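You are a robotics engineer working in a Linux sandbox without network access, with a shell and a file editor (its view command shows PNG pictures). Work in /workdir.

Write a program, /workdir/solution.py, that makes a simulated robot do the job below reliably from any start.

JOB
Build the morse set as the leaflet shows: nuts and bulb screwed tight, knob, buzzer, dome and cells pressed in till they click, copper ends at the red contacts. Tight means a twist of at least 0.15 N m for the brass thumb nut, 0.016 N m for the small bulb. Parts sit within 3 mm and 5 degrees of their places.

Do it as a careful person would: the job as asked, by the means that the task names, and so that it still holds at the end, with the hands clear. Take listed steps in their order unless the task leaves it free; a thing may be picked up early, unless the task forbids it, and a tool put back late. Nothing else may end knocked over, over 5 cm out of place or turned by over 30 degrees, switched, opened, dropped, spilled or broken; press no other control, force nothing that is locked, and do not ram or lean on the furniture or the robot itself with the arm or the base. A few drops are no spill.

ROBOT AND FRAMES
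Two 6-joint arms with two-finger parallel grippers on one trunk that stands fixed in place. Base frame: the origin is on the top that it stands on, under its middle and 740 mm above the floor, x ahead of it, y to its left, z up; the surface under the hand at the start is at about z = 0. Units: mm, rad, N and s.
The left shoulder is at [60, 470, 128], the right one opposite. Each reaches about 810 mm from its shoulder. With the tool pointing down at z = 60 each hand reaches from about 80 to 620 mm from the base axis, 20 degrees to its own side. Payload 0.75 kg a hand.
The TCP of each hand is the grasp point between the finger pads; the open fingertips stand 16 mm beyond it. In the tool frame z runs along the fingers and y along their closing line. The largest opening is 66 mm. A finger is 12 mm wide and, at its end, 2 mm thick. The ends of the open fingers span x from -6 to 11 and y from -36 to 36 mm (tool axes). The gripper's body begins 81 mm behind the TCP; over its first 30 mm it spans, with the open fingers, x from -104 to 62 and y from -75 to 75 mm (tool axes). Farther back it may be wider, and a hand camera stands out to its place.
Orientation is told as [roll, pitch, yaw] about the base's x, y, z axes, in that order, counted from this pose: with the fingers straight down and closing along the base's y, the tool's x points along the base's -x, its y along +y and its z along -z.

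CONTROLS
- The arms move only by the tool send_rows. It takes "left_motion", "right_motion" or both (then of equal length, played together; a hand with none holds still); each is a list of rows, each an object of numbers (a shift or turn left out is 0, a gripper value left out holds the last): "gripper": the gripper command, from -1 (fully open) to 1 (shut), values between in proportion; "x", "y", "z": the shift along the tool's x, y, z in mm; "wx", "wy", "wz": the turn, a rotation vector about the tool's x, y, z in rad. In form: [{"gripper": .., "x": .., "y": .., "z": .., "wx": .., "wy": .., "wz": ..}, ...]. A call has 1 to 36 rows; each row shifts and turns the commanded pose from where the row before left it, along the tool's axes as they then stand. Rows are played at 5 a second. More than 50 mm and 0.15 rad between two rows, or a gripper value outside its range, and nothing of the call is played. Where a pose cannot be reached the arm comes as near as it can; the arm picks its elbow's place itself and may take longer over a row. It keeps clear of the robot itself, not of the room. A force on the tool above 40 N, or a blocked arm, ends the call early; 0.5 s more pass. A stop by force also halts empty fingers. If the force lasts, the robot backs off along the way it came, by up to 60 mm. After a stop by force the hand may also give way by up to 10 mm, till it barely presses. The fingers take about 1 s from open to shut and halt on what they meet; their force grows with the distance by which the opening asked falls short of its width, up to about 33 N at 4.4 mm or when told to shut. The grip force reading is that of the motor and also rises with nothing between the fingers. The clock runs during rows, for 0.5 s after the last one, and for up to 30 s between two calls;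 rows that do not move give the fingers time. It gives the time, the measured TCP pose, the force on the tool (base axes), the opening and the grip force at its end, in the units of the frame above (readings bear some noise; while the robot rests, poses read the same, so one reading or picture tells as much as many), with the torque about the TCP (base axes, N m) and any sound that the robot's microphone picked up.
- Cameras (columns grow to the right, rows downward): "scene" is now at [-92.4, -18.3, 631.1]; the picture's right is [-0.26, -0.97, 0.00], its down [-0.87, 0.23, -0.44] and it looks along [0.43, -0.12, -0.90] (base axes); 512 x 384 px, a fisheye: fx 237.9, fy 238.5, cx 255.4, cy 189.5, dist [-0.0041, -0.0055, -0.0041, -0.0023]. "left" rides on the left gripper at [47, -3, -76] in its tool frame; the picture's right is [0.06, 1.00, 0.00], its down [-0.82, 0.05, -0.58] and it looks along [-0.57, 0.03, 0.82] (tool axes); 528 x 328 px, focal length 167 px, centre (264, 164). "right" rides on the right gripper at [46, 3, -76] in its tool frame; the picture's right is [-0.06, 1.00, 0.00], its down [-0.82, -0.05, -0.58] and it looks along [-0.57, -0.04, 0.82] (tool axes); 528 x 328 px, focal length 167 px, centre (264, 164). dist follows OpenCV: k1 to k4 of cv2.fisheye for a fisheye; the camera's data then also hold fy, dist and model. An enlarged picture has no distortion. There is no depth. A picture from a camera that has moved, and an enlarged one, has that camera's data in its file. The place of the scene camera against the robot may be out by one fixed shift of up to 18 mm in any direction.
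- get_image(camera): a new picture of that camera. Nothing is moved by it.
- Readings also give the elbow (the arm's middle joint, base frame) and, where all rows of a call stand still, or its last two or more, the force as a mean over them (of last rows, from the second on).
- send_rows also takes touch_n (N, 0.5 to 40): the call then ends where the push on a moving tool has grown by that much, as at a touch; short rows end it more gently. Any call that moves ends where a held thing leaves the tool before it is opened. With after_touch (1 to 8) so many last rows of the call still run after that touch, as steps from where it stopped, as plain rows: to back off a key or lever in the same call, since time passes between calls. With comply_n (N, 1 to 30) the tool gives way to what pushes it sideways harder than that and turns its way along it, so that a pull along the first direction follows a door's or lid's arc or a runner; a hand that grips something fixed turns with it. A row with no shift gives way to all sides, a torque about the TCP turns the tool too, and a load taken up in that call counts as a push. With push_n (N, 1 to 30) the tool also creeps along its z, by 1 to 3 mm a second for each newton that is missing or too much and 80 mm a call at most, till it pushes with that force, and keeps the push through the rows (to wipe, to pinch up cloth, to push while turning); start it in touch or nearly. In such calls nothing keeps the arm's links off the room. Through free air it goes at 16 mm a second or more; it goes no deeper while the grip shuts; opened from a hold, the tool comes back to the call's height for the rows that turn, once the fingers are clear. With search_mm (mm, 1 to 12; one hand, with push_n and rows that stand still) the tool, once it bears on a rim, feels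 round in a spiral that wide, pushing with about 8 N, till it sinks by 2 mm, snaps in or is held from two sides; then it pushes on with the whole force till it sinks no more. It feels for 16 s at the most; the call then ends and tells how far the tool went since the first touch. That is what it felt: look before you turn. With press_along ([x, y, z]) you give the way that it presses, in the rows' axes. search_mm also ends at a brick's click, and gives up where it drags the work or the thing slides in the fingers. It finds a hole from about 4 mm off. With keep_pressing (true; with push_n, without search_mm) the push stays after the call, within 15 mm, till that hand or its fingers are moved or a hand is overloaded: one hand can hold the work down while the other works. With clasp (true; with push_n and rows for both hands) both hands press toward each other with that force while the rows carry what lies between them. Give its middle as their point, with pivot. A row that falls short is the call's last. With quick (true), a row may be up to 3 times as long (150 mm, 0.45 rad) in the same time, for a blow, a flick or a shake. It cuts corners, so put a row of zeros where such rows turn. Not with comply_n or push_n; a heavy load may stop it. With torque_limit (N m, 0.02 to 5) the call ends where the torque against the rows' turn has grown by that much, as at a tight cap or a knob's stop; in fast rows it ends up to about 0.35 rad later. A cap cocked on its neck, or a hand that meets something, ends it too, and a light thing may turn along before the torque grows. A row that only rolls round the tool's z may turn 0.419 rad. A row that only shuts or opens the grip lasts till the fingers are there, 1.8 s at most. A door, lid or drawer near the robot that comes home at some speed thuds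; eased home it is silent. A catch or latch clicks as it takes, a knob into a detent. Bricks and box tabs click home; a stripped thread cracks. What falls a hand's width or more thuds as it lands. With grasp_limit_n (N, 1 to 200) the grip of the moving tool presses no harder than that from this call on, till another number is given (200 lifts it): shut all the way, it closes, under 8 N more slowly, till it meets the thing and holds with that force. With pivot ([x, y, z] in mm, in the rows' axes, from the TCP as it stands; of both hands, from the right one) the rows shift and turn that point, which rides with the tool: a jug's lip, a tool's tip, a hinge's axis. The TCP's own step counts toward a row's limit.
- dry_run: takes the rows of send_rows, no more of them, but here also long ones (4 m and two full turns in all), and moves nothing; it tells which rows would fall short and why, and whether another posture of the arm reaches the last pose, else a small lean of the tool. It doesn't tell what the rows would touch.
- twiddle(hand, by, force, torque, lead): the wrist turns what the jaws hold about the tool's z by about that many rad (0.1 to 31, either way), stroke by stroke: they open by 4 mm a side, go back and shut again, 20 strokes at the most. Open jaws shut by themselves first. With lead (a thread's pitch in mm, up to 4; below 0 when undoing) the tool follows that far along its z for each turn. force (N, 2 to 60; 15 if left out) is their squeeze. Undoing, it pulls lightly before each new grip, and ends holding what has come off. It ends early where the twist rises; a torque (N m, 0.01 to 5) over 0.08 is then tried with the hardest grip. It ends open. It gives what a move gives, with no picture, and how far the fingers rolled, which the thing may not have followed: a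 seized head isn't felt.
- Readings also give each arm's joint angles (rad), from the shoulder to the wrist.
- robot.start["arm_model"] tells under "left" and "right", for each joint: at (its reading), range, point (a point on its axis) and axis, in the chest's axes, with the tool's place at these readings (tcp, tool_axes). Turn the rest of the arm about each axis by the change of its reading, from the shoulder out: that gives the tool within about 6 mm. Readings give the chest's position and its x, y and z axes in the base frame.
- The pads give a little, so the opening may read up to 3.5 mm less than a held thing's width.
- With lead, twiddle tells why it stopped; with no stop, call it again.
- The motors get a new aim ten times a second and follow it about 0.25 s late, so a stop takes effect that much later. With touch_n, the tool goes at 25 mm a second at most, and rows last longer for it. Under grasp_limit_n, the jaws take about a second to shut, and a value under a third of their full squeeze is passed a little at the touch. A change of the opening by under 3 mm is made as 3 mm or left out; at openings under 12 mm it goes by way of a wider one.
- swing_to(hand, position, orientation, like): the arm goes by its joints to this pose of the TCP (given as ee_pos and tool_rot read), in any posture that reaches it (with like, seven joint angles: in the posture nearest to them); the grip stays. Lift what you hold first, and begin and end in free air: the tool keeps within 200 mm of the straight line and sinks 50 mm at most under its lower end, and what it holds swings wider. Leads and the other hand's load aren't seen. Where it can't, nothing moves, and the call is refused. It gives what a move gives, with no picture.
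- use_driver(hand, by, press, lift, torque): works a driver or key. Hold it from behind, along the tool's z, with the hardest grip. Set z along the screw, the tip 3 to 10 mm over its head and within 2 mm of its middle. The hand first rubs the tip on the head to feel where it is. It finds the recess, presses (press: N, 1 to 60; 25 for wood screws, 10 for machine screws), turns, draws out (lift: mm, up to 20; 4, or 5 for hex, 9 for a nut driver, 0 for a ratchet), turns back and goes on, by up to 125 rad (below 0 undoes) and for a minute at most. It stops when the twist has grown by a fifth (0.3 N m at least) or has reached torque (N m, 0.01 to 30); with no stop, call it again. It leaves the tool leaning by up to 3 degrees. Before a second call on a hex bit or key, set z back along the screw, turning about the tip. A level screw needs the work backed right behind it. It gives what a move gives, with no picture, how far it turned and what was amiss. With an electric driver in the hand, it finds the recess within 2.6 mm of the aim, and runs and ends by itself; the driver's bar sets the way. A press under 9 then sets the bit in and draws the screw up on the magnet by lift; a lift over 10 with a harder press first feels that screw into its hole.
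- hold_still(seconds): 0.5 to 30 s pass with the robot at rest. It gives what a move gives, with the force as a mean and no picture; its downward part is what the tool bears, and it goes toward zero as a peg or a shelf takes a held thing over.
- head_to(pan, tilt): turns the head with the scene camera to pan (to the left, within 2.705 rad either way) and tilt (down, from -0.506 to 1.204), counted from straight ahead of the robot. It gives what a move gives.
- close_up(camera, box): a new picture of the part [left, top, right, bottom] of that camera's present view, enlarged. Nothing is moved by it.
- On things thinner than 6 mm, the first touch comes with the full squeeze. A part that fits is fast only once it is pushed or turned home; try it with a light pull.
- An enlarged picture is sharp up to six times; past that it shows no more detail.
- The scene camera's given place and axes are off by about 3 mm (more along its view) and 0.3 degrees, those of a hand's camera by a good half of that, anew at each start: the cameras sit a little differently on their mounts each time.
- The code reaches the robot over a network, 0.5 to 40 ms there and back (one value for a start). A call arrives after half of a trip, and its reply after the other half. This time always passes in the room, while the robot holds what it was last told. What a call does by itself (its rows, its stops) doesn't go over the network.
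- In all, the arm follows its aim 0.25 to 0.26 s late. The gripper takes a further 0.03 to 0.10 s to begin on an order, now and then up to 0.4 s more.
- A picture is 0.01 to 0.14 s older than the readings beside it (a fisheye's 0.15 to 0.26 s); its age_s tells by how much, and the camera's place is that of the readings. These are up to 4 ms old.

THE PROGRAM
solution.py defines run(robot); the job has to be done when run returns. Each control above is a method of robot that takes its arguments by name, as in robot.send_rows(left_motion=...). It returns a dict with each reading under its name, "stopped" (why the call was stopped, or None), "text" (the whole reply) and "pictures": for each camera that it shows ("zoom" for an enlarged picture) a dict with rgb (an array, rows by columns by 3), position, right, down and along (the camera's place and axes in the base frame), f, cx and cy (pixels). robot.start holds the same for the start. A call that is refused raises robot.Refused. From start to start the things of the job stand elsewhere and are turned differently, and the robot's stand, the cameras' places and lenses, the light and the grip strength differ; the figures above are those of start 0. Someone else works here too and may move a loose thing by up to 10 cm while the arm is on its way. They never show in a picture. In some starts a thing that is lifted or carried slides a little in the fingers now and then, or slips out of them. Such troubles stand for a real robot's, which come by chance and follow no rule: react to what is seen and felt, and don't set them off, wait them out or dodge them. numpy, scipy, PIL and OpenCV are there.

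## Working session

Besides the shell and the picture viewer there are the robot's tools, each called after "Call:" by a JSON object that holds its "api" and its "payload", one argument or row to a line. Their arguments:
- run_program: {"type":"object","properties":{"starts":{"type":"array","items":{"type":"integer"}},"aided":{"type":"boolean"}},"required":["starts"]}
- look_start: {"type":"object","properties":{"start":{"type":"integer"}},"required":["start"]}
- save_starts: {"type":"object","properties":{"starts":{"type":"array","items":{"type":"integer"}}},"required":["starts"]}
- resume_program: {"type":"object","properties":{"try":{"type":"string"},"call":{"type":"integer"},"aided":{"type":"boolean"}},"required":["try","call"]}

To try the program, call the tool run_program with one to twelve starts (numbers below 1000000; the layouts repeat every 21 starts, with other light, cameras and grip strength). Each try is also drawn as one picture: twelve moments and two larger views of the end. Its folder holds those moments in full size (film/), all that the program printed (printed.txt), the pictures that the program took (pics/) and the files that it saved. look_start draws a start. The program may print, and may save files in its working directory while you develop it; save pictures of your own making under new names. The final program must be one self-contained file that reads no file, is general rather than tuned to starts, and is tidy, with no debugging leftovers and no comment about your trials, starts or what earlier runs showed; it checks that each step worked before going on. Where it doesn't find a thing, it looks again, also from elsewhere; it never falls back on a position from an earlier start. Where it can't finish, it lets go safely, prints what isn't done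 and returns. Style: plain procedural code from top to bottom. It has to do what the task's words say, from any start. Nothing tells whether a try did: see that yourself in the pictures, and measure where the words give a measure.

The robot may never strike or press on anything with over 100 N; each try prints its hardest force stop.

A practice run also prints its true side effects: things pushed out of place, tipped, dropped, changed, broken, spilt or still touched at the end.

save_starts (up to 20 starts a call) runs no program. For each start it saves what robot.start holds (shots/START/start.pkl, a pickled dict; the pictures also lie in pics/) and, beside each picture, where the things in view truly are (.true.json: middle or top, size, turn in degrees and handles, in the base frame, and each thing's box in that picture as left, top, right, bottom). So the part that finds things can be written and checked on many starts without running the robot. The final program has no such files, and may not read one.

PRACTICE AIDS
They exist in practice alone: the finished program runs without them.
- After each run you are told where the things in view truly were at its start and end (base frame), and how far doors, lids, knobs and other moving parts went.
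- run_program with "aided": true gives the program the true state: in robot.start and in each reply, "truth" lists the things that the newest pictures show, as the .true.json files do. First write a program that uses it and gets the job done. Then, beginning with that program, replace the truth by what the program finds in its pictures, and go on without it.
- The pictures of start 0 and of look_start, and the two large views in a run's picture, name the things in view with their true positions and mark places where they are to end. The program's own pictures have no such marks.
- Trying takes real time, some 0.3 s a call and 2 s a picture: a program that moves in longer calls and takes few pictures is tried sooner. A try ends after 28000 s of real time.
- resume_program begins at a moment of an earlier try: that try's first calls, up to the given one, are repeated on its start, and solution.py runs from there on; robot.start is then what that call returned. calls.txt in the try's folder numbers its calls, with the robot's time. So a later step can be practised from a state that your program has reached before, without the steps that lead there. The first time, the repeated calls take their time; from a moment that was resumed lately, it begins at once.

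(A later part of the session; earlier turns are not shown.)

Call:
{"api": "run_program", "payload": {
  "starts": [91,92,93,94,95,96,97,98,99,100,101,102]
}}

```text
start 91: the program ran to its end; ended at 1115 s after 725 calls; force stops 0; side effects: none; picture: runs/080_start91/film.png
truly, at the start (base frame, mm): morse board middle [182.0, -27.0, 20.0], turned -84.0 degrees; spacer block middle [241.0, 198.0, 10.0], turned 1.0 degrees; brass strip middle [171.0, 271.0, 21.0], turned 1.0 degrees; brass thumb nut middle [161.0, 195.0, 11.0], turned 91.0 degrees; brass thumb nut middle [115.0, 194.0, 11.0], turned 91.0 degrees; round cell middle [219.0, -256.0, 17.0], turned -87.0 degrees; round cell middle [223.0, -326.0, 17.0], turned 93.0 degrees; key knob middle [70.0, 193.0, 15.0], turned 91.0 degrees; buzzer middle [144.0, -255.0, 14.0], turned 93.0 degrees; small bulb middle [101.0, -297.0, 19.0], turned 93.0 degrees; lamp dome middle [148.0, -335.0, 23.0], turned 93.0 degrees; morse set leaflet middle [427.0, -141.0, 133.0], turned -98.0 degrees; key parts tray middle [172.0, 231.0, 10.0], turned -89.0 degrees; buzzer parts tray middle [171.0, -293.0, 7.0], turned -87.0 degrees; disc board middle [590.0, -375.0, 670.0], turned 90.0 degrees; zinc disc middle [590.0, -337.0, 679.0], turned 90.0 degrees
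truly, at the end (base frame, mm): morse board middle [174.0, -13.0, 20.0], turned -92.0 degrees; spacer block middle [121.0, 57.0, 24.0], turned -92.0 degrees; brass strip middle [119.0, -6.0, 35.0], turned -93.0 degrees; brass thumb nut middle [122.0, 84.0, 39.0], turned 162.0 degrees; brass thumb nut middle [120.0, 29.0, 39.0], turned 150.0 degrees; round cell middle [212.0, 77.0, 34.0], turned -92.0 degrees; round cell middle [210.0, 19.0, 34.0], turned -92.0 degrees; key knob middle [115.0, -96.0, 42.0], turned -1.0 degrees; buzzer middle [212.0, -43.0, 28.0], turned 92.0 degrees; lamp dome middle [210.0, -107.0, 41.0], turned 30.0 degrees; orange t-shirt middle [289.0, 547.0, 31.0], its own corners (two of the hem, then the upper outer ends) [[321.0, 558.0, 9.0], [295.0, 565.0, 1.0], [231.0, 633.0, 1.0], [316.0, 447.0, 2.0]], the middle of its top edge [245.0, 530.0, 2.0], 21% lying open; buzzer parts tray middle [171.0, -293.0, 7.0], turned -87.0 degrees; key parts tray middle [172.0, 231.0, 10.0], turned -89.0 degrees; morse set leaflet middle [427.0, -141.0, 133.0], turned -98.0 degrees; tape measure middle [650.0, -530.0, 33.0], turned -70.0 degrees; magnifying glass middle [630.0, 560.0, 9.0], turned -65.0 degrees
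dome: the arm could not get there
The morse set is built.

start 92: the program ran to its end; ended at 1107 s after 730 calls; force stops 0; side effects: none; picture: runs/080_start92/film.png
truly, at the start (base frame, mm): morse board middle [154.0, -42.0, 20.0], turned -87.0 degrees; spacer block middle [233.0, 190.0, 10.0], turned 0.0 degrees; brass strip middle [165.0, 265.0, 21.0], turned 0.0 degrees; brass thumb nut middle [153.0, 189.0, 11.0], turned 90.0 degrees; brass thumb nut middle [107.0, 189.0, 11.0], turned 90.0 degrees; round cell middle [222.0, -242.0, 17.0], turned -90.0 degrees; round cell middle [221.0, -312.0, 17.0], turned 90.0 degrees; key knob middle [62.0, 189.0, 15.0], turned 90.0 degrees; buzzer middle [147.0, -237.0, 14.0], turned 90.0 degrees; lamp dome middle [146.0, -317.0, 23.0], turned 90.0 degrees; morse set leaflet middle [437.0, -130.0, 133.0], turned -95.0 degrees; key parts tray middle [165.0, 225.0, 10.0], turned -90.0 degrees; tape measure middle [650.0, -530.0, 33.0], turned -70.0 degrees; buzzer parts tray middle [172.0, -277.0, 7.0], turned -90.0 degrees; offcut bin middle [620.0, -680.0, 63.0], turned -90.0 degrees
truly, at the end (base frame, mm): morse board middle [155.0, -39.0, 20.0], turned -90.0 degrees; spacer block middle [100.0, 28.0, 24.0], turned -90.0 degrees; brass strip middle [100.0, -35.0, 35.0], turned -90.0 degrees; brass thumb nut middle [99.0, 56.0, 39.0], turned 147.0 degrees; brass thumb nut middle [99.0, 1.0, 39.0], turned 85.0 degrees; round cell middle [189.0, 53.0, 34.0], turned -90.0 degrees; round cell middle [189.0, -5.0, 34.0], turned -90.0 degrees; key knob middle [99.0, -125.0, 42.0], turned -1.0 degrees; buzzer middle [195.0, -67.0, 28.0], turned 90.0 degrees; small bulb middle [195.0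, -131.0, 37.0], turned 150.0 degrees; lamp dome middle [195.0, -131.0, 41.0], turned 90.0 degrees; orange t-shirt middle [289.0, 547.0, 31.0], its own corners (two of the hem, then the upper outer ends) [[321.0, 558.0, 9.0], [295.0, 565.0, 1.0], [231.0, 633.0, 1.0], [316.0, 447.0, 2.0]], the middle of its top edge [245.0, 530.0, 2.0], 21% lying open; buzzer parts tray middle [172.0, -277.0, 7.0], turned -90.0 degrees; key parts tray middle [165.0, 225.0, 10.0], turned -90.0 degrees; morse set leaflet middle [437.0, -130.0, 133.0], turned -95.0 degrees; magnifying glass middle [630.0, 560.0, 9.0], turned -65.0 degrees
The morse set is built.

start 93: the program ran to its end; ended at 1219 s after 805 calls; force stops 0; side effects: none; picture: runs/080_start93/film.png
truly, at the start (base frame, mm): morse board middle [150.0, -55.0, 20.0], turned -89.0 degrees; spacer block middle [233.0, 190.0, 10.0], turned 0.0 degrees; brass strip middle [165.0, 265.0, 21.0], turned 0.0 degrees; brass thumb nut middle [153.0, 189.0, 11.0], turned 90.0 degrees; brass thumb nut middle [107.0, 189.0, 11.0], turned 90.0 degrees; round cell middle [216.0, -253.0, 17.0], turned -85.0 degrees; round cell middle [222.0, -322.0, 17.0], turned 95.0 degrees; key knob middle [62.0, 189.0, 15.0], turned 90.0 degrees; buzzer middle [141.0, -254.0, 14.0], turned 95.0 degrees; lamp dome middle [148.0, -334.0, 23.0], turned 95.0 degrees; morse set leaflet middle [418.0, -120.0, 133.0], turned -89.0 degrees; key parts tray middle [165.0, 225.0, 10.0], turned -90.0 degrees; buzzer parts tray middle [169.0, -292.0, 7.0], turned -85.0 degrees; tape measure middle [650.0, -530.0, 33.0], turned -70.0 degrees
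truly, at the end (base frame, mm): morse board middle [149.0, -47.0, 20.0], turned -94.0 degrees; spacer block middle [99.0, 23.0, 24.0], turned -93.0 degrees; brass strip middle [94.0, -39.0, 35.0], turned -94.0 degrees; brass thumb nut middle [100.0, 51.0, 39.0], turned 163.0 degrees; brass thumb nut middle [97.0, -4.0, 39.0], turned 129.0 degrees; round cell middle [190.0, 42.0, 34.0], turned -93.0 degrees; round cell middle [186.0, -16.0, 35.0], turned -93.0 degrees; key knob middle [87.0, -128.0, 42.0], turned 176.0 degrees; buzzer middle [187.0, -78.0, 28.0], turned 91.0 degrees; small bulb middle [183.0, -142.0, 37.0], turned 166.0 degrees; lamp dome middle [183.0, -142.0, 41.0], turned 65.0 degrees; orange t-shirt middle [289.0, 547.0, 31.0], its own corners (two of the hem, then the upper outer ends) [[321.0, 558.0, 9.0], [295.0, 565.0, 1.0], [231.0, 633.0, 1.0], [316.0, 447.0, 2.0]], the middle of its top edge [245.0, 530.0, 2.0], 21% lying open; buzzer parts tray middle [169.0, -292.0, 7.0], turned -85.0 degrees; key parts tray middle [165.0, 225.0, 10.0], turned -90.0 degrees; morse set leaflet middle [418.0, -120.0, 133.0], turned -89.0 degrees; tape measure middle [650.0, -530.0, 33.0], turned -70.0 degrees
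knob: the knob is not where it was
The morse set is built.

start 94: the program ran to its end; ended at 1159 s after 765 calls; force stops 0; side effects: none; picture: runs/080_start94/film.png
truly, at the start (base frame, mm): morse board middle [180.0, -28.0, 20.0], turned -73.0 degrees; spacer block middle [240.0, 198.0, 10.0], turned -1.0 degrees; brass strip middle [174.0, 274.0, 21.0], turned -1.0 degrees; brass thumb nut middle [160.0, 198.0, 11.0], turned 89.0 degrees; brass thumb nut middle [114.0, 199.0, 11.0], turned 89.0 degrees; round cell middle [218.0, -265.0, 17.0], turned -91.0 degrees; round cell middle [217.0, -335.0, 17.0], turned 89.0 degrees; key knob middle [69.0, 200.0, 15.0], turned 89.0 degrees; buzzer middle [143.0, -259.0, 14.0], turned 89.0 degrees; small bulb middle [97.0, -298.0, 19.0], turned 89.0 degrees; lamp dome middle [142.0, -339.0, 23.0], turned 89.0 degrees; orange t-shirt middle [289.0, 547.0, 31.0], its own corners (two of the hem, then the upper outer ends) [[321.0, 558.0, 9.0], [295.0, 565.0, 1.0], [231.0, 633.0, 1.0], [316.0, 447.0, 2.0]], the middle of its top edge [245.0, 530.0, 2.0], 21% lying open; buzzer parts tray middle [167.0, -299.0, 7.0], turned -91.0 degrees; magnifying glass middle [630.0, 560.0, 9.0], turned -65.0 degrees; tape measure middle [650.0, -530.0, 33.0], turned -70.0 degrees; felt disc middle [518.0, -337.0, 680.0], turned 90.0 degrees
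truly, at the end (base frame, mm): morse board middle [183.0, -17.0, 20.0], turned -78.0 degrees; spacer block middle [116.0, 39.0, 24.0], turned -78.0 degrees; brass strip middle [128.0, -23.0, 35.0], turned -79.0 degrees; brass thumb nut middle [110.0, 65.0, 39.0], turned 132.0 degrees; brass thumb nut middle [121.0, 11.0, 39.0], turned 128.0 degrees; round cell middle [199.0, 80.0, 34.0], turned -78.0 degrees; round cell middle [211.0, 23.0, 34.0], turned -78.0 degrees; key knob middle [145.0, -112.0, 42.0], turned 9.0 degrees; buzzer middle [228.0, -36.0, 28.0], turned 100.0 degrees; lamp dome middle [241.0, -99.0, 41.0], turned 40.0 degrees; orange t-shirt middle [289.0, 547.0, 31.0], its own corners (two of the hem, then the upper outer ends) [[321.0, 558.0, 9.0], [295.0, 565.0, 1.0], [231.0, 633.0, 1.0], [316.0, 447.0, 2.0]], the middle of its top edge [245.0, 530.0, 2.0], 21% lying open; buzzer parts tray middle [167.0, -299.0, 7.0], turned -91.0 degrees; key parts tray middle [173.0, 234.0, 10.0], turned -91.0 degrees; tape measure middle [650.0, -530.0, 33.0], turned -70.0 degrees; offcut bin middle [620.0, -680.0, 63.0], turned -90.0 degrees; magnifying glass middle [630.0, 560.0, 9.0], turned -65.0 degrees
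The morse set is built.

start 95: the program ran to its end; ended at 1069 s after 686 calls; force stops 0; side effects: none; picture: runs/080_start95/film.png
truly, at the start (base frame, mm): morse board middle [173.0, -27.0, 20.0], turned -86.0 degrees; spacer block middle [233.0, 190.0, 10.0], turned 0.0 degrees; brass strip middle [165.0, 265.0, 21.0], turned 0.0 degrees; brass thumb nut middle [153.0, 189.0, 11.0], turned 90.0 degrees; brass thumb nut middle [107.0, 189.0, 11.0], turned 90.0 degrees; round cell middle [222.0, -245.0, 17.0], turned -93.0 degrees; round cell middle [218.0, -315.0, 17.0], turned 87.0 degrees; key knob middle [62.0, 189.0, 15.0], turned 90.0 degrees; buzzer middle [147.0, -237.0, 14.0], turned 87.0 degrees; lamp dome middle [143.0, -317.0, 23.0], turned 87.0 degrees; morse set leaflet middle [422.0, 58.0, 133.0], turned -89.0 degrees; key parts tray middle [165.0, 225.0, 10.0], turned -90.0 degrees; tape measure middle [650.0, -530.0, 33.0], turned -70.0 degrees; buzzer parts tray middle [170.0, -278.0, 7.0], turned -93.0 degrees; offcut bin middle [620.0, -680.0, 63.0], turned -90.0 degrees
truly, at the end (base frame, mm): morse board middle [170.0, -9.0, 20.0], turned -94.0 degrees; spacer block middle [119.0, 62.0, 24.0], turned -94.0 degrees; brass strip middle [114.0, -1.0, 35.0], turned -95.0 degrees; brass thumb nut middle [121.0, 89.0, 39.0], turned 160.0 degrees; brass thumb nut middle [117.0, 34.0, 39.0], turned 146.0 degrees; round cell middle [211.0, 80.0, 34.0], turned -94.0 degrees; round cell middle [207.0, 22.0, 34.0], turned -94.0 degrees; key knob middle [107.0, -91.0, 42.0], turned 146.0 degrees; buzzer middle [208.0, -40.0, 28.0], turned 85.0 degrees; lamp dome middle [204.0, -104.0, 41.0], turned 55.0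 degrees; orange t-shirt middle [289.0, 547.0, 31.0], its own corners (two of the hem, then the upper outer ends) [[321.0, 558.0, 9.0], [295.0, 565.0, 1.0], [231.0, 633.0, 1.0], [316.0, 447.0, 2.0]], the middle of its top edge [245.0, 530.0, 2.0], 21% lying open; buzzer parts tray middle [170.0, -278.0, 7.0], turned -93.0 degrees; key parts tray middle [165.0, 225.0, 10.0], turned -90.0 degrees; magnifying glass middle [630.0, 560.0, 9.0], turned -65.0 degrees; tape measure middle [650.0, -530.0, 33.0], turned -70.0 degrees; offcut bin middle [620.0, -680.0, 63.0], turned -90.0 degrees
The morse set is built.

start 96: the program ran to its end; ended at 1191 s after 774 calls; force stops 0; side effects: none; picture: runs/080_start96/film.png
truly, at the start (base frame, mm): morse board middle [170.0, -7.0, 20.0], turned -94.0 degrees; spacer block middle [233.0, 190.0, 10.0], turned 0.0 degrees; brass strip middle [165.0, 265.0, 21.0], turned 0.0 degrees; brass thumb nut middle [153.0, 189.0, 11.0], turned 90.0 degrees; brass thumb nut middle [107.0, 189.0, 11.0], turned 90.0 degrees; round cell middle [224.0, -256.0, 17.0], turned -93.0 degrees; round cell middle [220.0, -326.0, 17.0], turned 87.0 degrees; key knob middle [62.0, 189.0, 15.0], turned 90.0 degrees; buzzer middle [150.0, -247.0, 14.0], turned 87.0 degrees; lamp dome middle [145.0, -327.0, 23.0], turned 87.0 degrees; orange t-shirt middle [289.0, 547.0, 31.0], its own corners (two of the hem, then the upper outer ends) [[321.0, 558.0, 9.0], [295.0, 565.0, 1.0], [231.0, 633.0, 1.0], [316.0, 447.0, 2.0]], the middle of its top edge [245.0, 530.0, 2.0], 21% lying open; buzzer parts tray middle [172.0, -288.0, 7.0], turned -93.0 degrees; magnifying glass middle [630.0, 560.0, 9.0], turned -65.0 degrees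; tape measure middle [650.0, -530.0, 33.0], turned -70.0 degrees; felt disc middle [518.0, -337.0, 680.0], turned 90.0 degrees; disc board middle [590.0, -375.0, 670.0], turned 90.0 degrees
truly, at the end (base frame, mm): morse board middle [169.0, -3.0, 20.0], turned -98.0 degrees; spacer block middle [124.0, 71.0, 24.0], turned -97.0 degrees; brass strip middle [115.0, 10.0, 35.0], turned -99.0 degrees; brass thumb nut middle [128.0, 98.0, 39.0], turned 157.0 degrees; brass thumb nut middle [120.0, 44.0, 39.0], turned 159.0 degrees; round cell middle [217.0, 83.0, 34.0], turned -98.0 degrees; round cell middle [208.0, 25.0, 34.0], turned -98.0 degrees; key knob middle [101.0, -79.0, 42.0], turned 21.0 degrees; buzzer middle [205.0, -37.0, 28.0], turned 79.0 degrees; lamp dome middle [195.0, -100.0, 41.0], turned 23.0 degrees; orange t-shirt middle [289.0, 547.0, 31.0], its own corners (two of the hem, then the upper outer ends) [[321.0, 558.0, 9.0], [295.0, 565.0, 1.0], [231.0, 633.0, 1.0], [316.0, 447.0, 2.0]], the middle of its top edge [245.0, 530.0, 2.0], 21% lying open; buzzer parts tray middle [172.0, -288.0, 7.0], turned -93.0 degrees; key parts tray middle [165.0, 225.0, 10.0], turned -90.0 degrees; magnifying glass middle [630.0, 560.0, 9.0], turned -65.0 degrees; tape measure middle [650.0, -530.0, 33.0], turned -70.0 degrees; offcut bin middle [620.0, -680.0, 63.0], turned -90.0 degrees
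cell 1: stopped in row 7 (left hand): the held thing left the tool; the commanded pose is now the measured one
The morse set is built.

start 97: the program ran to its end; ended at 1047 s after 697 calls; force stops 0; side effects: none; picture: runs/080_start97/film.png
truly, at the start (base frame, mm): morse board middle [150.0, -32.0, 20.0], turned -90.0 degrees; spacer block middle [233.0, 190.0, 10.0], turned 0.0 degrees; brass strip middle [165.0, 265.0, 21.0], turned 0.0 degrees; brass thumb nut middle [153.0, 189.0, 11.0], turned 90.0 degrees; brass thumb nut middle [107.0, 189.0, 11.0], turned 90.0 degrees; round cell middle [225.0, -258.0, 17.0], turned -95.0 degrees; round cell middle [219.0, -328.0, 17.0], turned 85.0 degrees; key knob middle [62.0, 189.0, 15.0], turned 90.0 degrees; buzzer middle [151.0, -247.0, 14.0], turned 85.0 degrees; lamp dome middle [144.0, -326.0, 23.0], turned 85.0 degrees; orange t-shirt middle [289.0, 547.0, 31.0], its own corners (two of the hem, then the upper outer ends) [[321.0, 558.0, 9.0], [295.0, 565.0, 1.0], [231.0, 633.0, 1.0], [316.0, 447.0, 2.0]], the middle of its top edge [245.0, 530.0, 2.0], 21% lying open; magnifying glass middle [630.0, 560.0, 9.0], turned -65.0 degrees; buzzer parts tray middle [172.0, -289.0, 7.0], turned -95.0 degrees; morse set leaflet middle [444.0, -67.0, 133.0], turned -99.0 degrees; key parts tray middle [165.0, 225.0, 10.0], turned -90.0 degrees
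truly, at the end (base frame, mm): morse board middle [145.0, -17.0, 20.0], turned -94.0 degrees; spacer block middle [95.0, 54.0, 24.0], turned -95.0 degrees; brass strip middle [90.0, -8.0, 35.0], turned -95.0 degrees; brass thumb nut middle [97.0, 82.0, 39.0], turned 142.0 degrees; brass thumb nut middle [93.0, 27.0, 39.0], turned 159.0 degrees; round cell middle [187.0, 72.0, 34.0], turned -94.0 degrees; round cell middle [182.0, 14.0, 34.0], turned -94.0 degrees; key knob middle [82.0, -98.0, 42.0], turned -5.0 degrees; buzzer middle [182.0, -48.0, 28.0], turned 81.0 degrees; lamp dome middle [178.0, -112.0, 41.0], turned 108.0 degrees; orange t-shirt middle [289.0, 547.0, 31.0], its own corners (two of the hem, then the upper outer ends) [[321.0, 558.0, 9.0], [295.0, 565.0, 1.0], [231.0, 633.0, 1.0], [316.0, 447.0, 2.0]], the middle of its top edge [245.0, 530.0, 2.0], 21% lying open; buzzer parts tray middle [172.0, -289.0, 7.0], turned -95.0 degrees; key parts tray middle [165.0, 225.0, 10.0], turned -90.0 degrees; tape measure middle [650.0, -530.0, 33.0], turned -70.0 degrees; magnifying glass middle [630.0, 560.0, 9.0], turned -65.0 degrees; offcut bin middle [620.0, -680.0, 63.0], turned -90.0 degrees
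The morse set is built.

start 98: the program ran to its end; ended at 1072 s after 719 calls; force stops 0; side effects: none; picture: runs/080_start98/film.png
truly, at the start (base frame, mm): morse board middle [178.0, -43.0, 20.0], turned -85.0 degrees; spacer block middle [233.0, 190.0, 10.0], turned 0.0 degrees; brass strip middle [165.0, 265.0, 21.0], turned 0.0 degrees; brass thumb nut middle [153.0, 189.0, 11.0], turned 90.0 degrees; brass thumb nut middle [107.0, 189.0, 11.0], turned 90.0 degrees; round cell middle [219.0, -267.0, 17.0], turned -90.0 degrees; round cell middle [219.0, -337.0, 17.0], turned 90.0 degrees; key knob middle [62.0, 189.0, 15.0], turned 90.0 degrees; buzzer middle [144.0, -262.0, 14.0], turned 90.0 degrees; lamp dome middle [144.0, -342.0, 23.0], turned 90.0 degrees; morse set leaflet middle [440.0, -83.0, 133.0], turned -93.0 degrees; key parts tray middle [165.0, 225.0, 10.0], turned -90.0 degrees; buzzer parts tray middle [169.0, -302.0, 7.0], turned -90.0 degrees; tape measure middle [650.0, -530.0, 33.0], turned -70.0 degrees
truly, at the end (base frame, mm): morse board middle [170.0, -26.0, 20.0], turned -95.0 degrees; spacer block middle [122.0, 46.0, 24.0], turned -95.0 degrees; brass strip middle [116.0, -16.0, 35.0], turned -96.0 degrees; brass thumb nut middle [124.0, 73.0, 39.0], turned 158.0 degrees; brass thumb nut middle [119.0, 18.0, 39.0], turned 141.0 degrees; round cell middle [213.0, 62.0, 34.0], turned -95.0 degrees; round cell middle [208.0, 4.0, 34.0], turned -95.0 degrees; key knob middle [107.0, -105.0, 42.0], turned -7.0 degrees; buzzer middle [208.0, -58.0, 28.0], turned 85.0 degrees; small bulb middle [202.0, -122.0, 37.0], turned 146.0 degrees; lamp dome middle [202.0, -122.0, 41.0], turned 21.0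 degrees; orange t-shirt middle [289.0, 547.0, 31.0], its own corners (two of the hem, then the upper outer ends) [[321.0, 558.0, 9.0], [295.0, 565.0, 1.0], [231.0, 633.0, 1.0], [316.0, 447.0, 2.0]], the middle of its top edge [245.0, 530.0, 2.0], 21% lying open; buzzer parts tray middle [169.0, -302.0, 7.0], turned -90.0 degrees; key parts tray middle [165.0, 225.0, 10.0], turned -90.0 degrees; tape measure middle [650.0, -530.0, 33.0], turned -70.0 degrees; magnifying glass middle [630.0, 560.0, 9.0], turned -65.0 degrees
The morse set is built.

start 99: the program ran to its end; ended at 1162 s after 850 calls; force stops 0; side effects: none; picture: runs/080_start99/film.png
truly, at the start (base frame, mm): morse board middle [152.0, -48.0, 20.0], turned -89.0 degrees; spacer block middle [233.0, 188.0, 10.0], turned -2.0 degrees; brass strip middle [167.0, 265.0, 21.0], turned -2.0 degrees; brass thumb nut middle [153.0, 190.0, 11.0], turned 88.0 degrees; brass thumb nut middle [107.0, 191.0, 11.0], turned 88.0 degrees; round cell middle [225.0, -267.0, 17.0], turned -94.0 degrees; round cell middle [221.0, -337.0, 17.0], turned 86.0 degrees; key knob middle [62.0, 193.0, 15.0], turned 88.0 degrees; buzzer middle [150.0, -257.0, 14.0], turned 86.0 degrees; lamp dome middle [145.0, -337.0, 23.0], turned 86.0 degrees; morse set leaflet middle [443.0, 71.0, 133.0], turned -83.0 degrees; key parts tray middle [166.0, 225.0, 10.0], turned -92.0 degrees; buzzer parts tray middle [173.0, -299.0, 7.0], turned -94.0 degrees
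truly, at the end (base frame, mm): morse board middle [151.0, -42.0, 20.0], turned -92.0 degrees; spacer block middle [98.0, 27.0, 24.0], turned -92.0 degrees; brass strip middle [96.0, -36.0, 35.0], turned -92.0 degrees; brass thumb nut middle [98.0, 54.0, 39.0], turned 163.0 degrees; brass thumb nut middle [97.0, -1.0, 39.0], turned 114.0 degrees; round cell middle [188.0, 49.0, 34.0], turned -91.0 degrees; round cell middle [187.0, -9.0, 34.0], turned -91.0 degrees; key knob middle [93.0, -126.0, 42.0], turned -2.0 degrees; buzzer middle [190.0, -71.0, 28.0], turned 87.0 degrees; small bulb middle [188.0, -135.0, 37.0], turned 89.0 degrees; lamp dome middle [188.0, -135.0, 41.0], turned 25.0 degrees; orange t-shirt middle [289.0, 547.0, 31.0], its own corners (two of the hem, then the upper outer ends) [[321.0, 558.0, 9.0], [295.0, 565.0, 1.0], [231.0, 633.0, 1.0], [316.0, 447.0, 2.0]], the middle of its top edge [245.0, 530.0, 2.0], 21% lying open; buzzer parts tray middle [173.0, -299.0, 7.0], turned -94.0 degrees; key parts tray middle [166.0, 225.0, 10.0], turned -92.0 degrees; magnifying glass middle [630.0, 560.0, 9.0], turned -65.0 degrees; tape measure middle [650.0, -530.0, 33.0], turned -70.0 degrees
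The morse set is built.

start 100: the program ran to its end; ended at 1090 s after 700 calls; force stops 0; side effects: none; picture: runs/080_start100/film.png
truly, at the start (base frame, mm): morse board middle [178.0, -36.0, 20.0], turned -95.0 degrees; spacer block middle [235.0, 195.0, 10.0], turned 2.0 degrees; brass strip middle [164.0, 267.0, 21.0], turned 2.0 degrees; brass thumb nut middle [155.0, 191.0, 11.0], turned 92.0 degrees; brass thumb nut middle [109.0, 189.0, 11.0], turned 92.0 degrees; round cell middle [225.0, -250.0, 17.0], turned -90.0 degrees; round cell middle [225.0, -320.0, 17.0], turned 90.0 degrees; key knob middle [64.0, 187.0, 15.0], turned 92.0 degrees; buzzer middle [150.0, -245.0, 14.0], turned 90.0 degrees; lamp dome middle [150.0, -325.0, 23.0], turned 90.0 degrees; orange t-shirt middle [289.0, 547.0, 31.0], its own corners (two of the hem, then the upper outer ends) [[321.0, 558.0, 9.0], [295.0, 565.0, 1.0], [231.0, 633.0, 1.0], [316.0, 447.0, 2.0]], the middle of its top edge [245.0, 530.0, 2.0], 21% lying open; magnifying glass middle [630.0, 560.0, 9.0], turned -65.0 degrees; morse set leaflet middle [409.0, -127.0, 133.0], turned -88.0 degrees; buzzer parts tray middle [175.0, -285.0, 7.0], turned -90.0 degrees; key parts tray middle [166.0, 227.0, 10.0], turned -88.0 degrees; disc board middle [590.0, -375.0, 670.0], turned 90.0 degrees
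truly, at the end (base frame, mm): morse board middle [183.0, -32.0, 20.0], turned -97.0 degrees; spacer block middle [137.0, 42.0, 24.0], turned -98.0 degrees; brass strip middle [129.0, -21.0, 35.0], turned -98.0 degrees; brass thumb nut middle [140.0, 69.0, 39.0], turned 159.0 degrees; brass thumb nut middle [133.0, 14.0, 39.0], turned 156.0 degrees; round cell middle [229.0, 55.0, 34.0], turned -97.0 degrees; round cell middle [222.0, -3.0, 34.0], turned -97.0 degrees; key knob middle [117.0, -110.0, 42.0], turned -7.0 degrees; buzzer middle [219.0, -65.0, 28.0], turned 82.0 degrees; small bulb middle [211.0, -129.0, 37.0], turned 142.0 degrees; lamp dome middle [211.0, -129.0, 41.0], turned 54.0 degrees; orange t-shirt middle [289.0, 547.0, 31.0], its own corners (two of the hem, then the upper outer ends) [[321.0, 558.0, 9.0], [295.0, 565.0, 1.0], [231.0, 633.0, 1.0], [316.0, 447.0, 2.0]], the middle of its top edge [245.0, 530.0, 2.0], 21% lying open; buzzer parts tray middle [175.0, -285.0, 7.0], turned -90.0 degrees; key parts tray middle [166.0, 227.0, 10.0], turned -88.0 degrees; morse set leaflet middle [409.0, -127.0, 133.0], turned -88.0 degrees; tape measure middle [650.0, -530.0, 33.0], turned -70.0 degrees
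The morse set is built.

start 101: the program ran to its end; ended at 970 s after 620 calls; force stops 0; side effects: none; picture: runs/080_start101/film.png
truly, at the start (base frame, mm): morse board middle [161.0, -51.0, 20.0], turned -86.0 degrees; spacer block middle [233.0, 190.0, 10.0], turned 0.0 degrees; brass strip middle [165.0, 265.0, 21.0], turned 0.0 degrees; brass thumb nut middle [153.0, 189.0, 11.0], turned 90.0 degrees; brass thumb nut middle [107.0, 189.0, 11.0], turned 90.0 degrees; round cell middle [225.0, -250.0, 17.0], turned -90.0 degrees; round cell middle [225.0, -320.0, 17.0], turned 90.0 degrees; key knob middle [62.0, 189.0, 15.0], turned 90.0 degrees; buzzer middle [150.0, -245.0, 14.0], turned 90.0 degrees; lamp dome middle [150.0, -325.0, 23.0], turned 90.0 degrees; morse set leaflet middle [440.0, -74.0, 133.0], turned -90.0 degrees; key parts tray middle [165.0, 225.0, 10.0], turned -90.0 degrees; buzzer parts tray middle [175.0, -285.0, 7.0], turned -90.0 degrees; tape measure middle [650.0, -530.0, 33.0], turned -70.0 degrees
truly, at the end (base frame, mm): morse board middle [157.0, -44.0, 20.0], turned -93.0 degrees; spacer block middle [106.0, 26.0, 24.0], turned -93.0 degrees; brass strip middle [102.0, -36.0, 35.0], turned -94.0 degrees; brass thumb nut middle [107.0, 54.0, 39.0], turned 149.0 degrees; brass thumb nut middle [104.0, -1.0, 39.0], turned 162.0 degrees; round cell middle [197.0, 46.0, 34.0], turned -93.0 degrees; round cell middle [194.0, -12.0, 34.0], turned -93.0 degrees; key knob middle [97.0, -126.0, 42.0], turned -5.0 degrees; buzzer middle [196.0, -74.0, 28.0], turned 88.0 degrees; lamp dome middle [193.0, -138.0, 41.0], turned 116.0 degrees; orange t-shirt middle [289.0, 547.0, 31.0], its own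 corners (two of the hem, then the upper outer ends) [[321.0, 558.0, 9.0], [295.0, 565.0, 1.0], [231.0, 633.0, 1.0], [316.0, 447.0, 2.0]], the middle of its top edge [245.0, 530.0, 2.0], 21% lying open; buzzer parts tray middle [175.0, -285.0, 7.0], turned -90.0 degrees; key parts tray middle [165.0, 225.0, 10.0], turned -90.0 degrees; tape measure middle [650.0, -530.0, 33.0], turned -70.0 degrees; magnifying glass middle [630.0, 560.0, 9.0], turned -65.0 degrees; offcut bin middle [620.0, -680.0, 63.0], turned -90.0 degrees
The morse set is built.

start 102: the program ran to its end; ended at 1165 s after 753 calls; force stops 0; side effects: none; picture: runs/080_start102/film.png
truly, at the start (base frame, mm): morse board middle [159.0, -10.0, 20.0], turned -91.0 degrees; spacer block middle [236.0, 192.0, 10.0], turned 1.0 degrees; brass strip middle [166.0, 265.0, 21.0], turned 1.0 degrees; brass thumb nut middle [156.0, 189.0, 11.0], turned 91.0 degrees; brass thumb nut middle [110.0, 188.0, 11.0], turned 91.0 degrees; round cell middle [229.0, -253.0, 17.0], turned -93.0 degrees; round cell middle [225.0, -323.0, 17.0], turned 87.0 degrees; key knob middle [65.0, 187.0, 15.0], turned 91.0 degrees; buzzer middle [154.0, -245.0, 14.0], turned 87.0 degrees; lamp dome middle [150.0, -324.0, 23.0], turned 87.0 degrees; morse set leaflet middle [443.0, 23.0, 133.0], turned -97.0 degrees; buzzer parts tray middle [177.0, -286.0, 7.0], turned -93.0 degrees; key parts tray middle [167.0, 225.0, 10.0], turned -89.0 degrees
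truly, at the end (base frame, mm): morse board middle [161.0, -2.0, 20.0], turned -94.0 degrees; spacer block middle [111.0, 70.0, 24.0], turned -94.0 degrees; brass strip middle [107.0, 8.0, 35.0], turned -94.0 degrees; brass thumb nut middle [113.0, 97.0, 39.0], turned 111.0 degrees; brass thumb nut middle [109.0, 42.0, 39.0], turned 171.0 degrees; round cell middle [203.0, 88.0, 34.0], turned -94.0 degrees; round cell middle [199.0, 30.0, 34.0], turned -94.0 degrees; key knob middle [100.0, -82.0, 42.0], turned 88.0 degrees; buzzer middle [199.0, -32.0, 28.0], turned 83.0 degrees; lamp dome middle [195.0, -96.0, 41.0], turned 26.0 degrees; orange t-shirt middle [289.0, 547.0, 31.0], its own corners (two of the hem, then the upper outer ends) [[321.0, 558.0, 9.0], [295.0, 565.0, 1.0], [231.0, 633.0, 1.0], [316.0, 447.0, 2.0]], the middle of its top edge [245.0, 530.0, 2.0], 21% lying open; buzzer parts tray middle [177.0, -286.0, 7.0], turned -93.0 degrees; key parts tray middle [167.0, 225.0, 10.0], turned -89.0 degrees; magnifying glass middle [630.0, 560.0, 9.0], turned -65.0 degrees; tape measure middle [650.0, -530.0, 33.0], turned -70.0 degrees; offcut bin middle [620.0, -680.0, 63.0], turned -90.0 degrees
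nut 1: stopped in row 15 (left hand): the held thing left the tool; the commanded pose is now the measured one
The morse set is built.
```

```bash
cd /workdir && wc -l solution.py && python -c "import ast;ast.parse(open('solution.py').read());print('ok')" && grep -n -i -E "truth|open\(|pickle|imwrite|DEV|start [0-9]|trial" solution.py | head -20; ls -la solution.py; head -60 solution.py
```

```text
1940 solution.py
ok
-rw-r--r-- 1 agent agent 96941 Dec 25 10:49 solution.py
"""Builds the morse set in the leaflet's order.

The head's camera finds the board and the parts; the hands' cameras measure them closely by fitting edge models.
Every part is picked up, sighted over its seat, lowered, pressed or screwed home, and checked."""
import cv2
import numpy as np
from scipy.optimize import linprog
from scipy.spatial import ConvexHull
from scipy.spatial.transform import Rotation

# ---------------------------------------------------------------- poses


def pose(position=(0, 0, 0), rotation=None):
    """A 4 x 4 pose; the rotation is a matrix or a rotation vector."""
    T = np.eye(4)
    T[:3, 3] = position
    if rotation is not None:
        T[:3, :3] = rotation if np.ndim(rotation) == 2 else Rotation.from_rotvec(rotation).as_matrix()
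    return T


def inverse(T):
    return pose(-T[:3, :3].T @ T[:3, 3], T[:3, :3].T)


def apply(T, points):
    return np.asarray(points, float) @ T[:3, :3].T + T[:3, 3]


def nudged(T, step):
    """The pose after a shift and a turn (six numbers) along its own axes."""
    return T @ pose(step[:3], step[3:])


def gap(A, B):
    """The step that takes pose A to pose B."""
    D = inverse(A) @ B
    return np.r_[D[:3, 3], Rotation.from_matrix(D[:3, :3]).as_rotvec()]


def carried(T):
    """Turns a small step of one frame into the step of a frame that is fixed to it at T."""
    back = T[:3, :3].T
    return np.block([[back, back @ np.cross(np.eye(3), T[:3, 3]).T], [np.zeros((3, 3)), back]])


def unit(v):
    v = np.asarray(v, float)
    return v / np.maximum(np.linalg.norm(v, axis=-1, keepdims=True), 1e-12)


def camera_pose(picture):
    axes = np.column_stack([picture['right'], picture['down'], picture['along']])
    return pose(picture['position'], Rotation.from_matrix(axes).as_matrix())


# ---------------------------------------------------------------- shapes made of convex solids

COLOURS = {'wood': (178, 127, 72), 'table': (168, 148, 108), 'grey': (152, 154, 153), 'brass': (180, 136, 36),
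```

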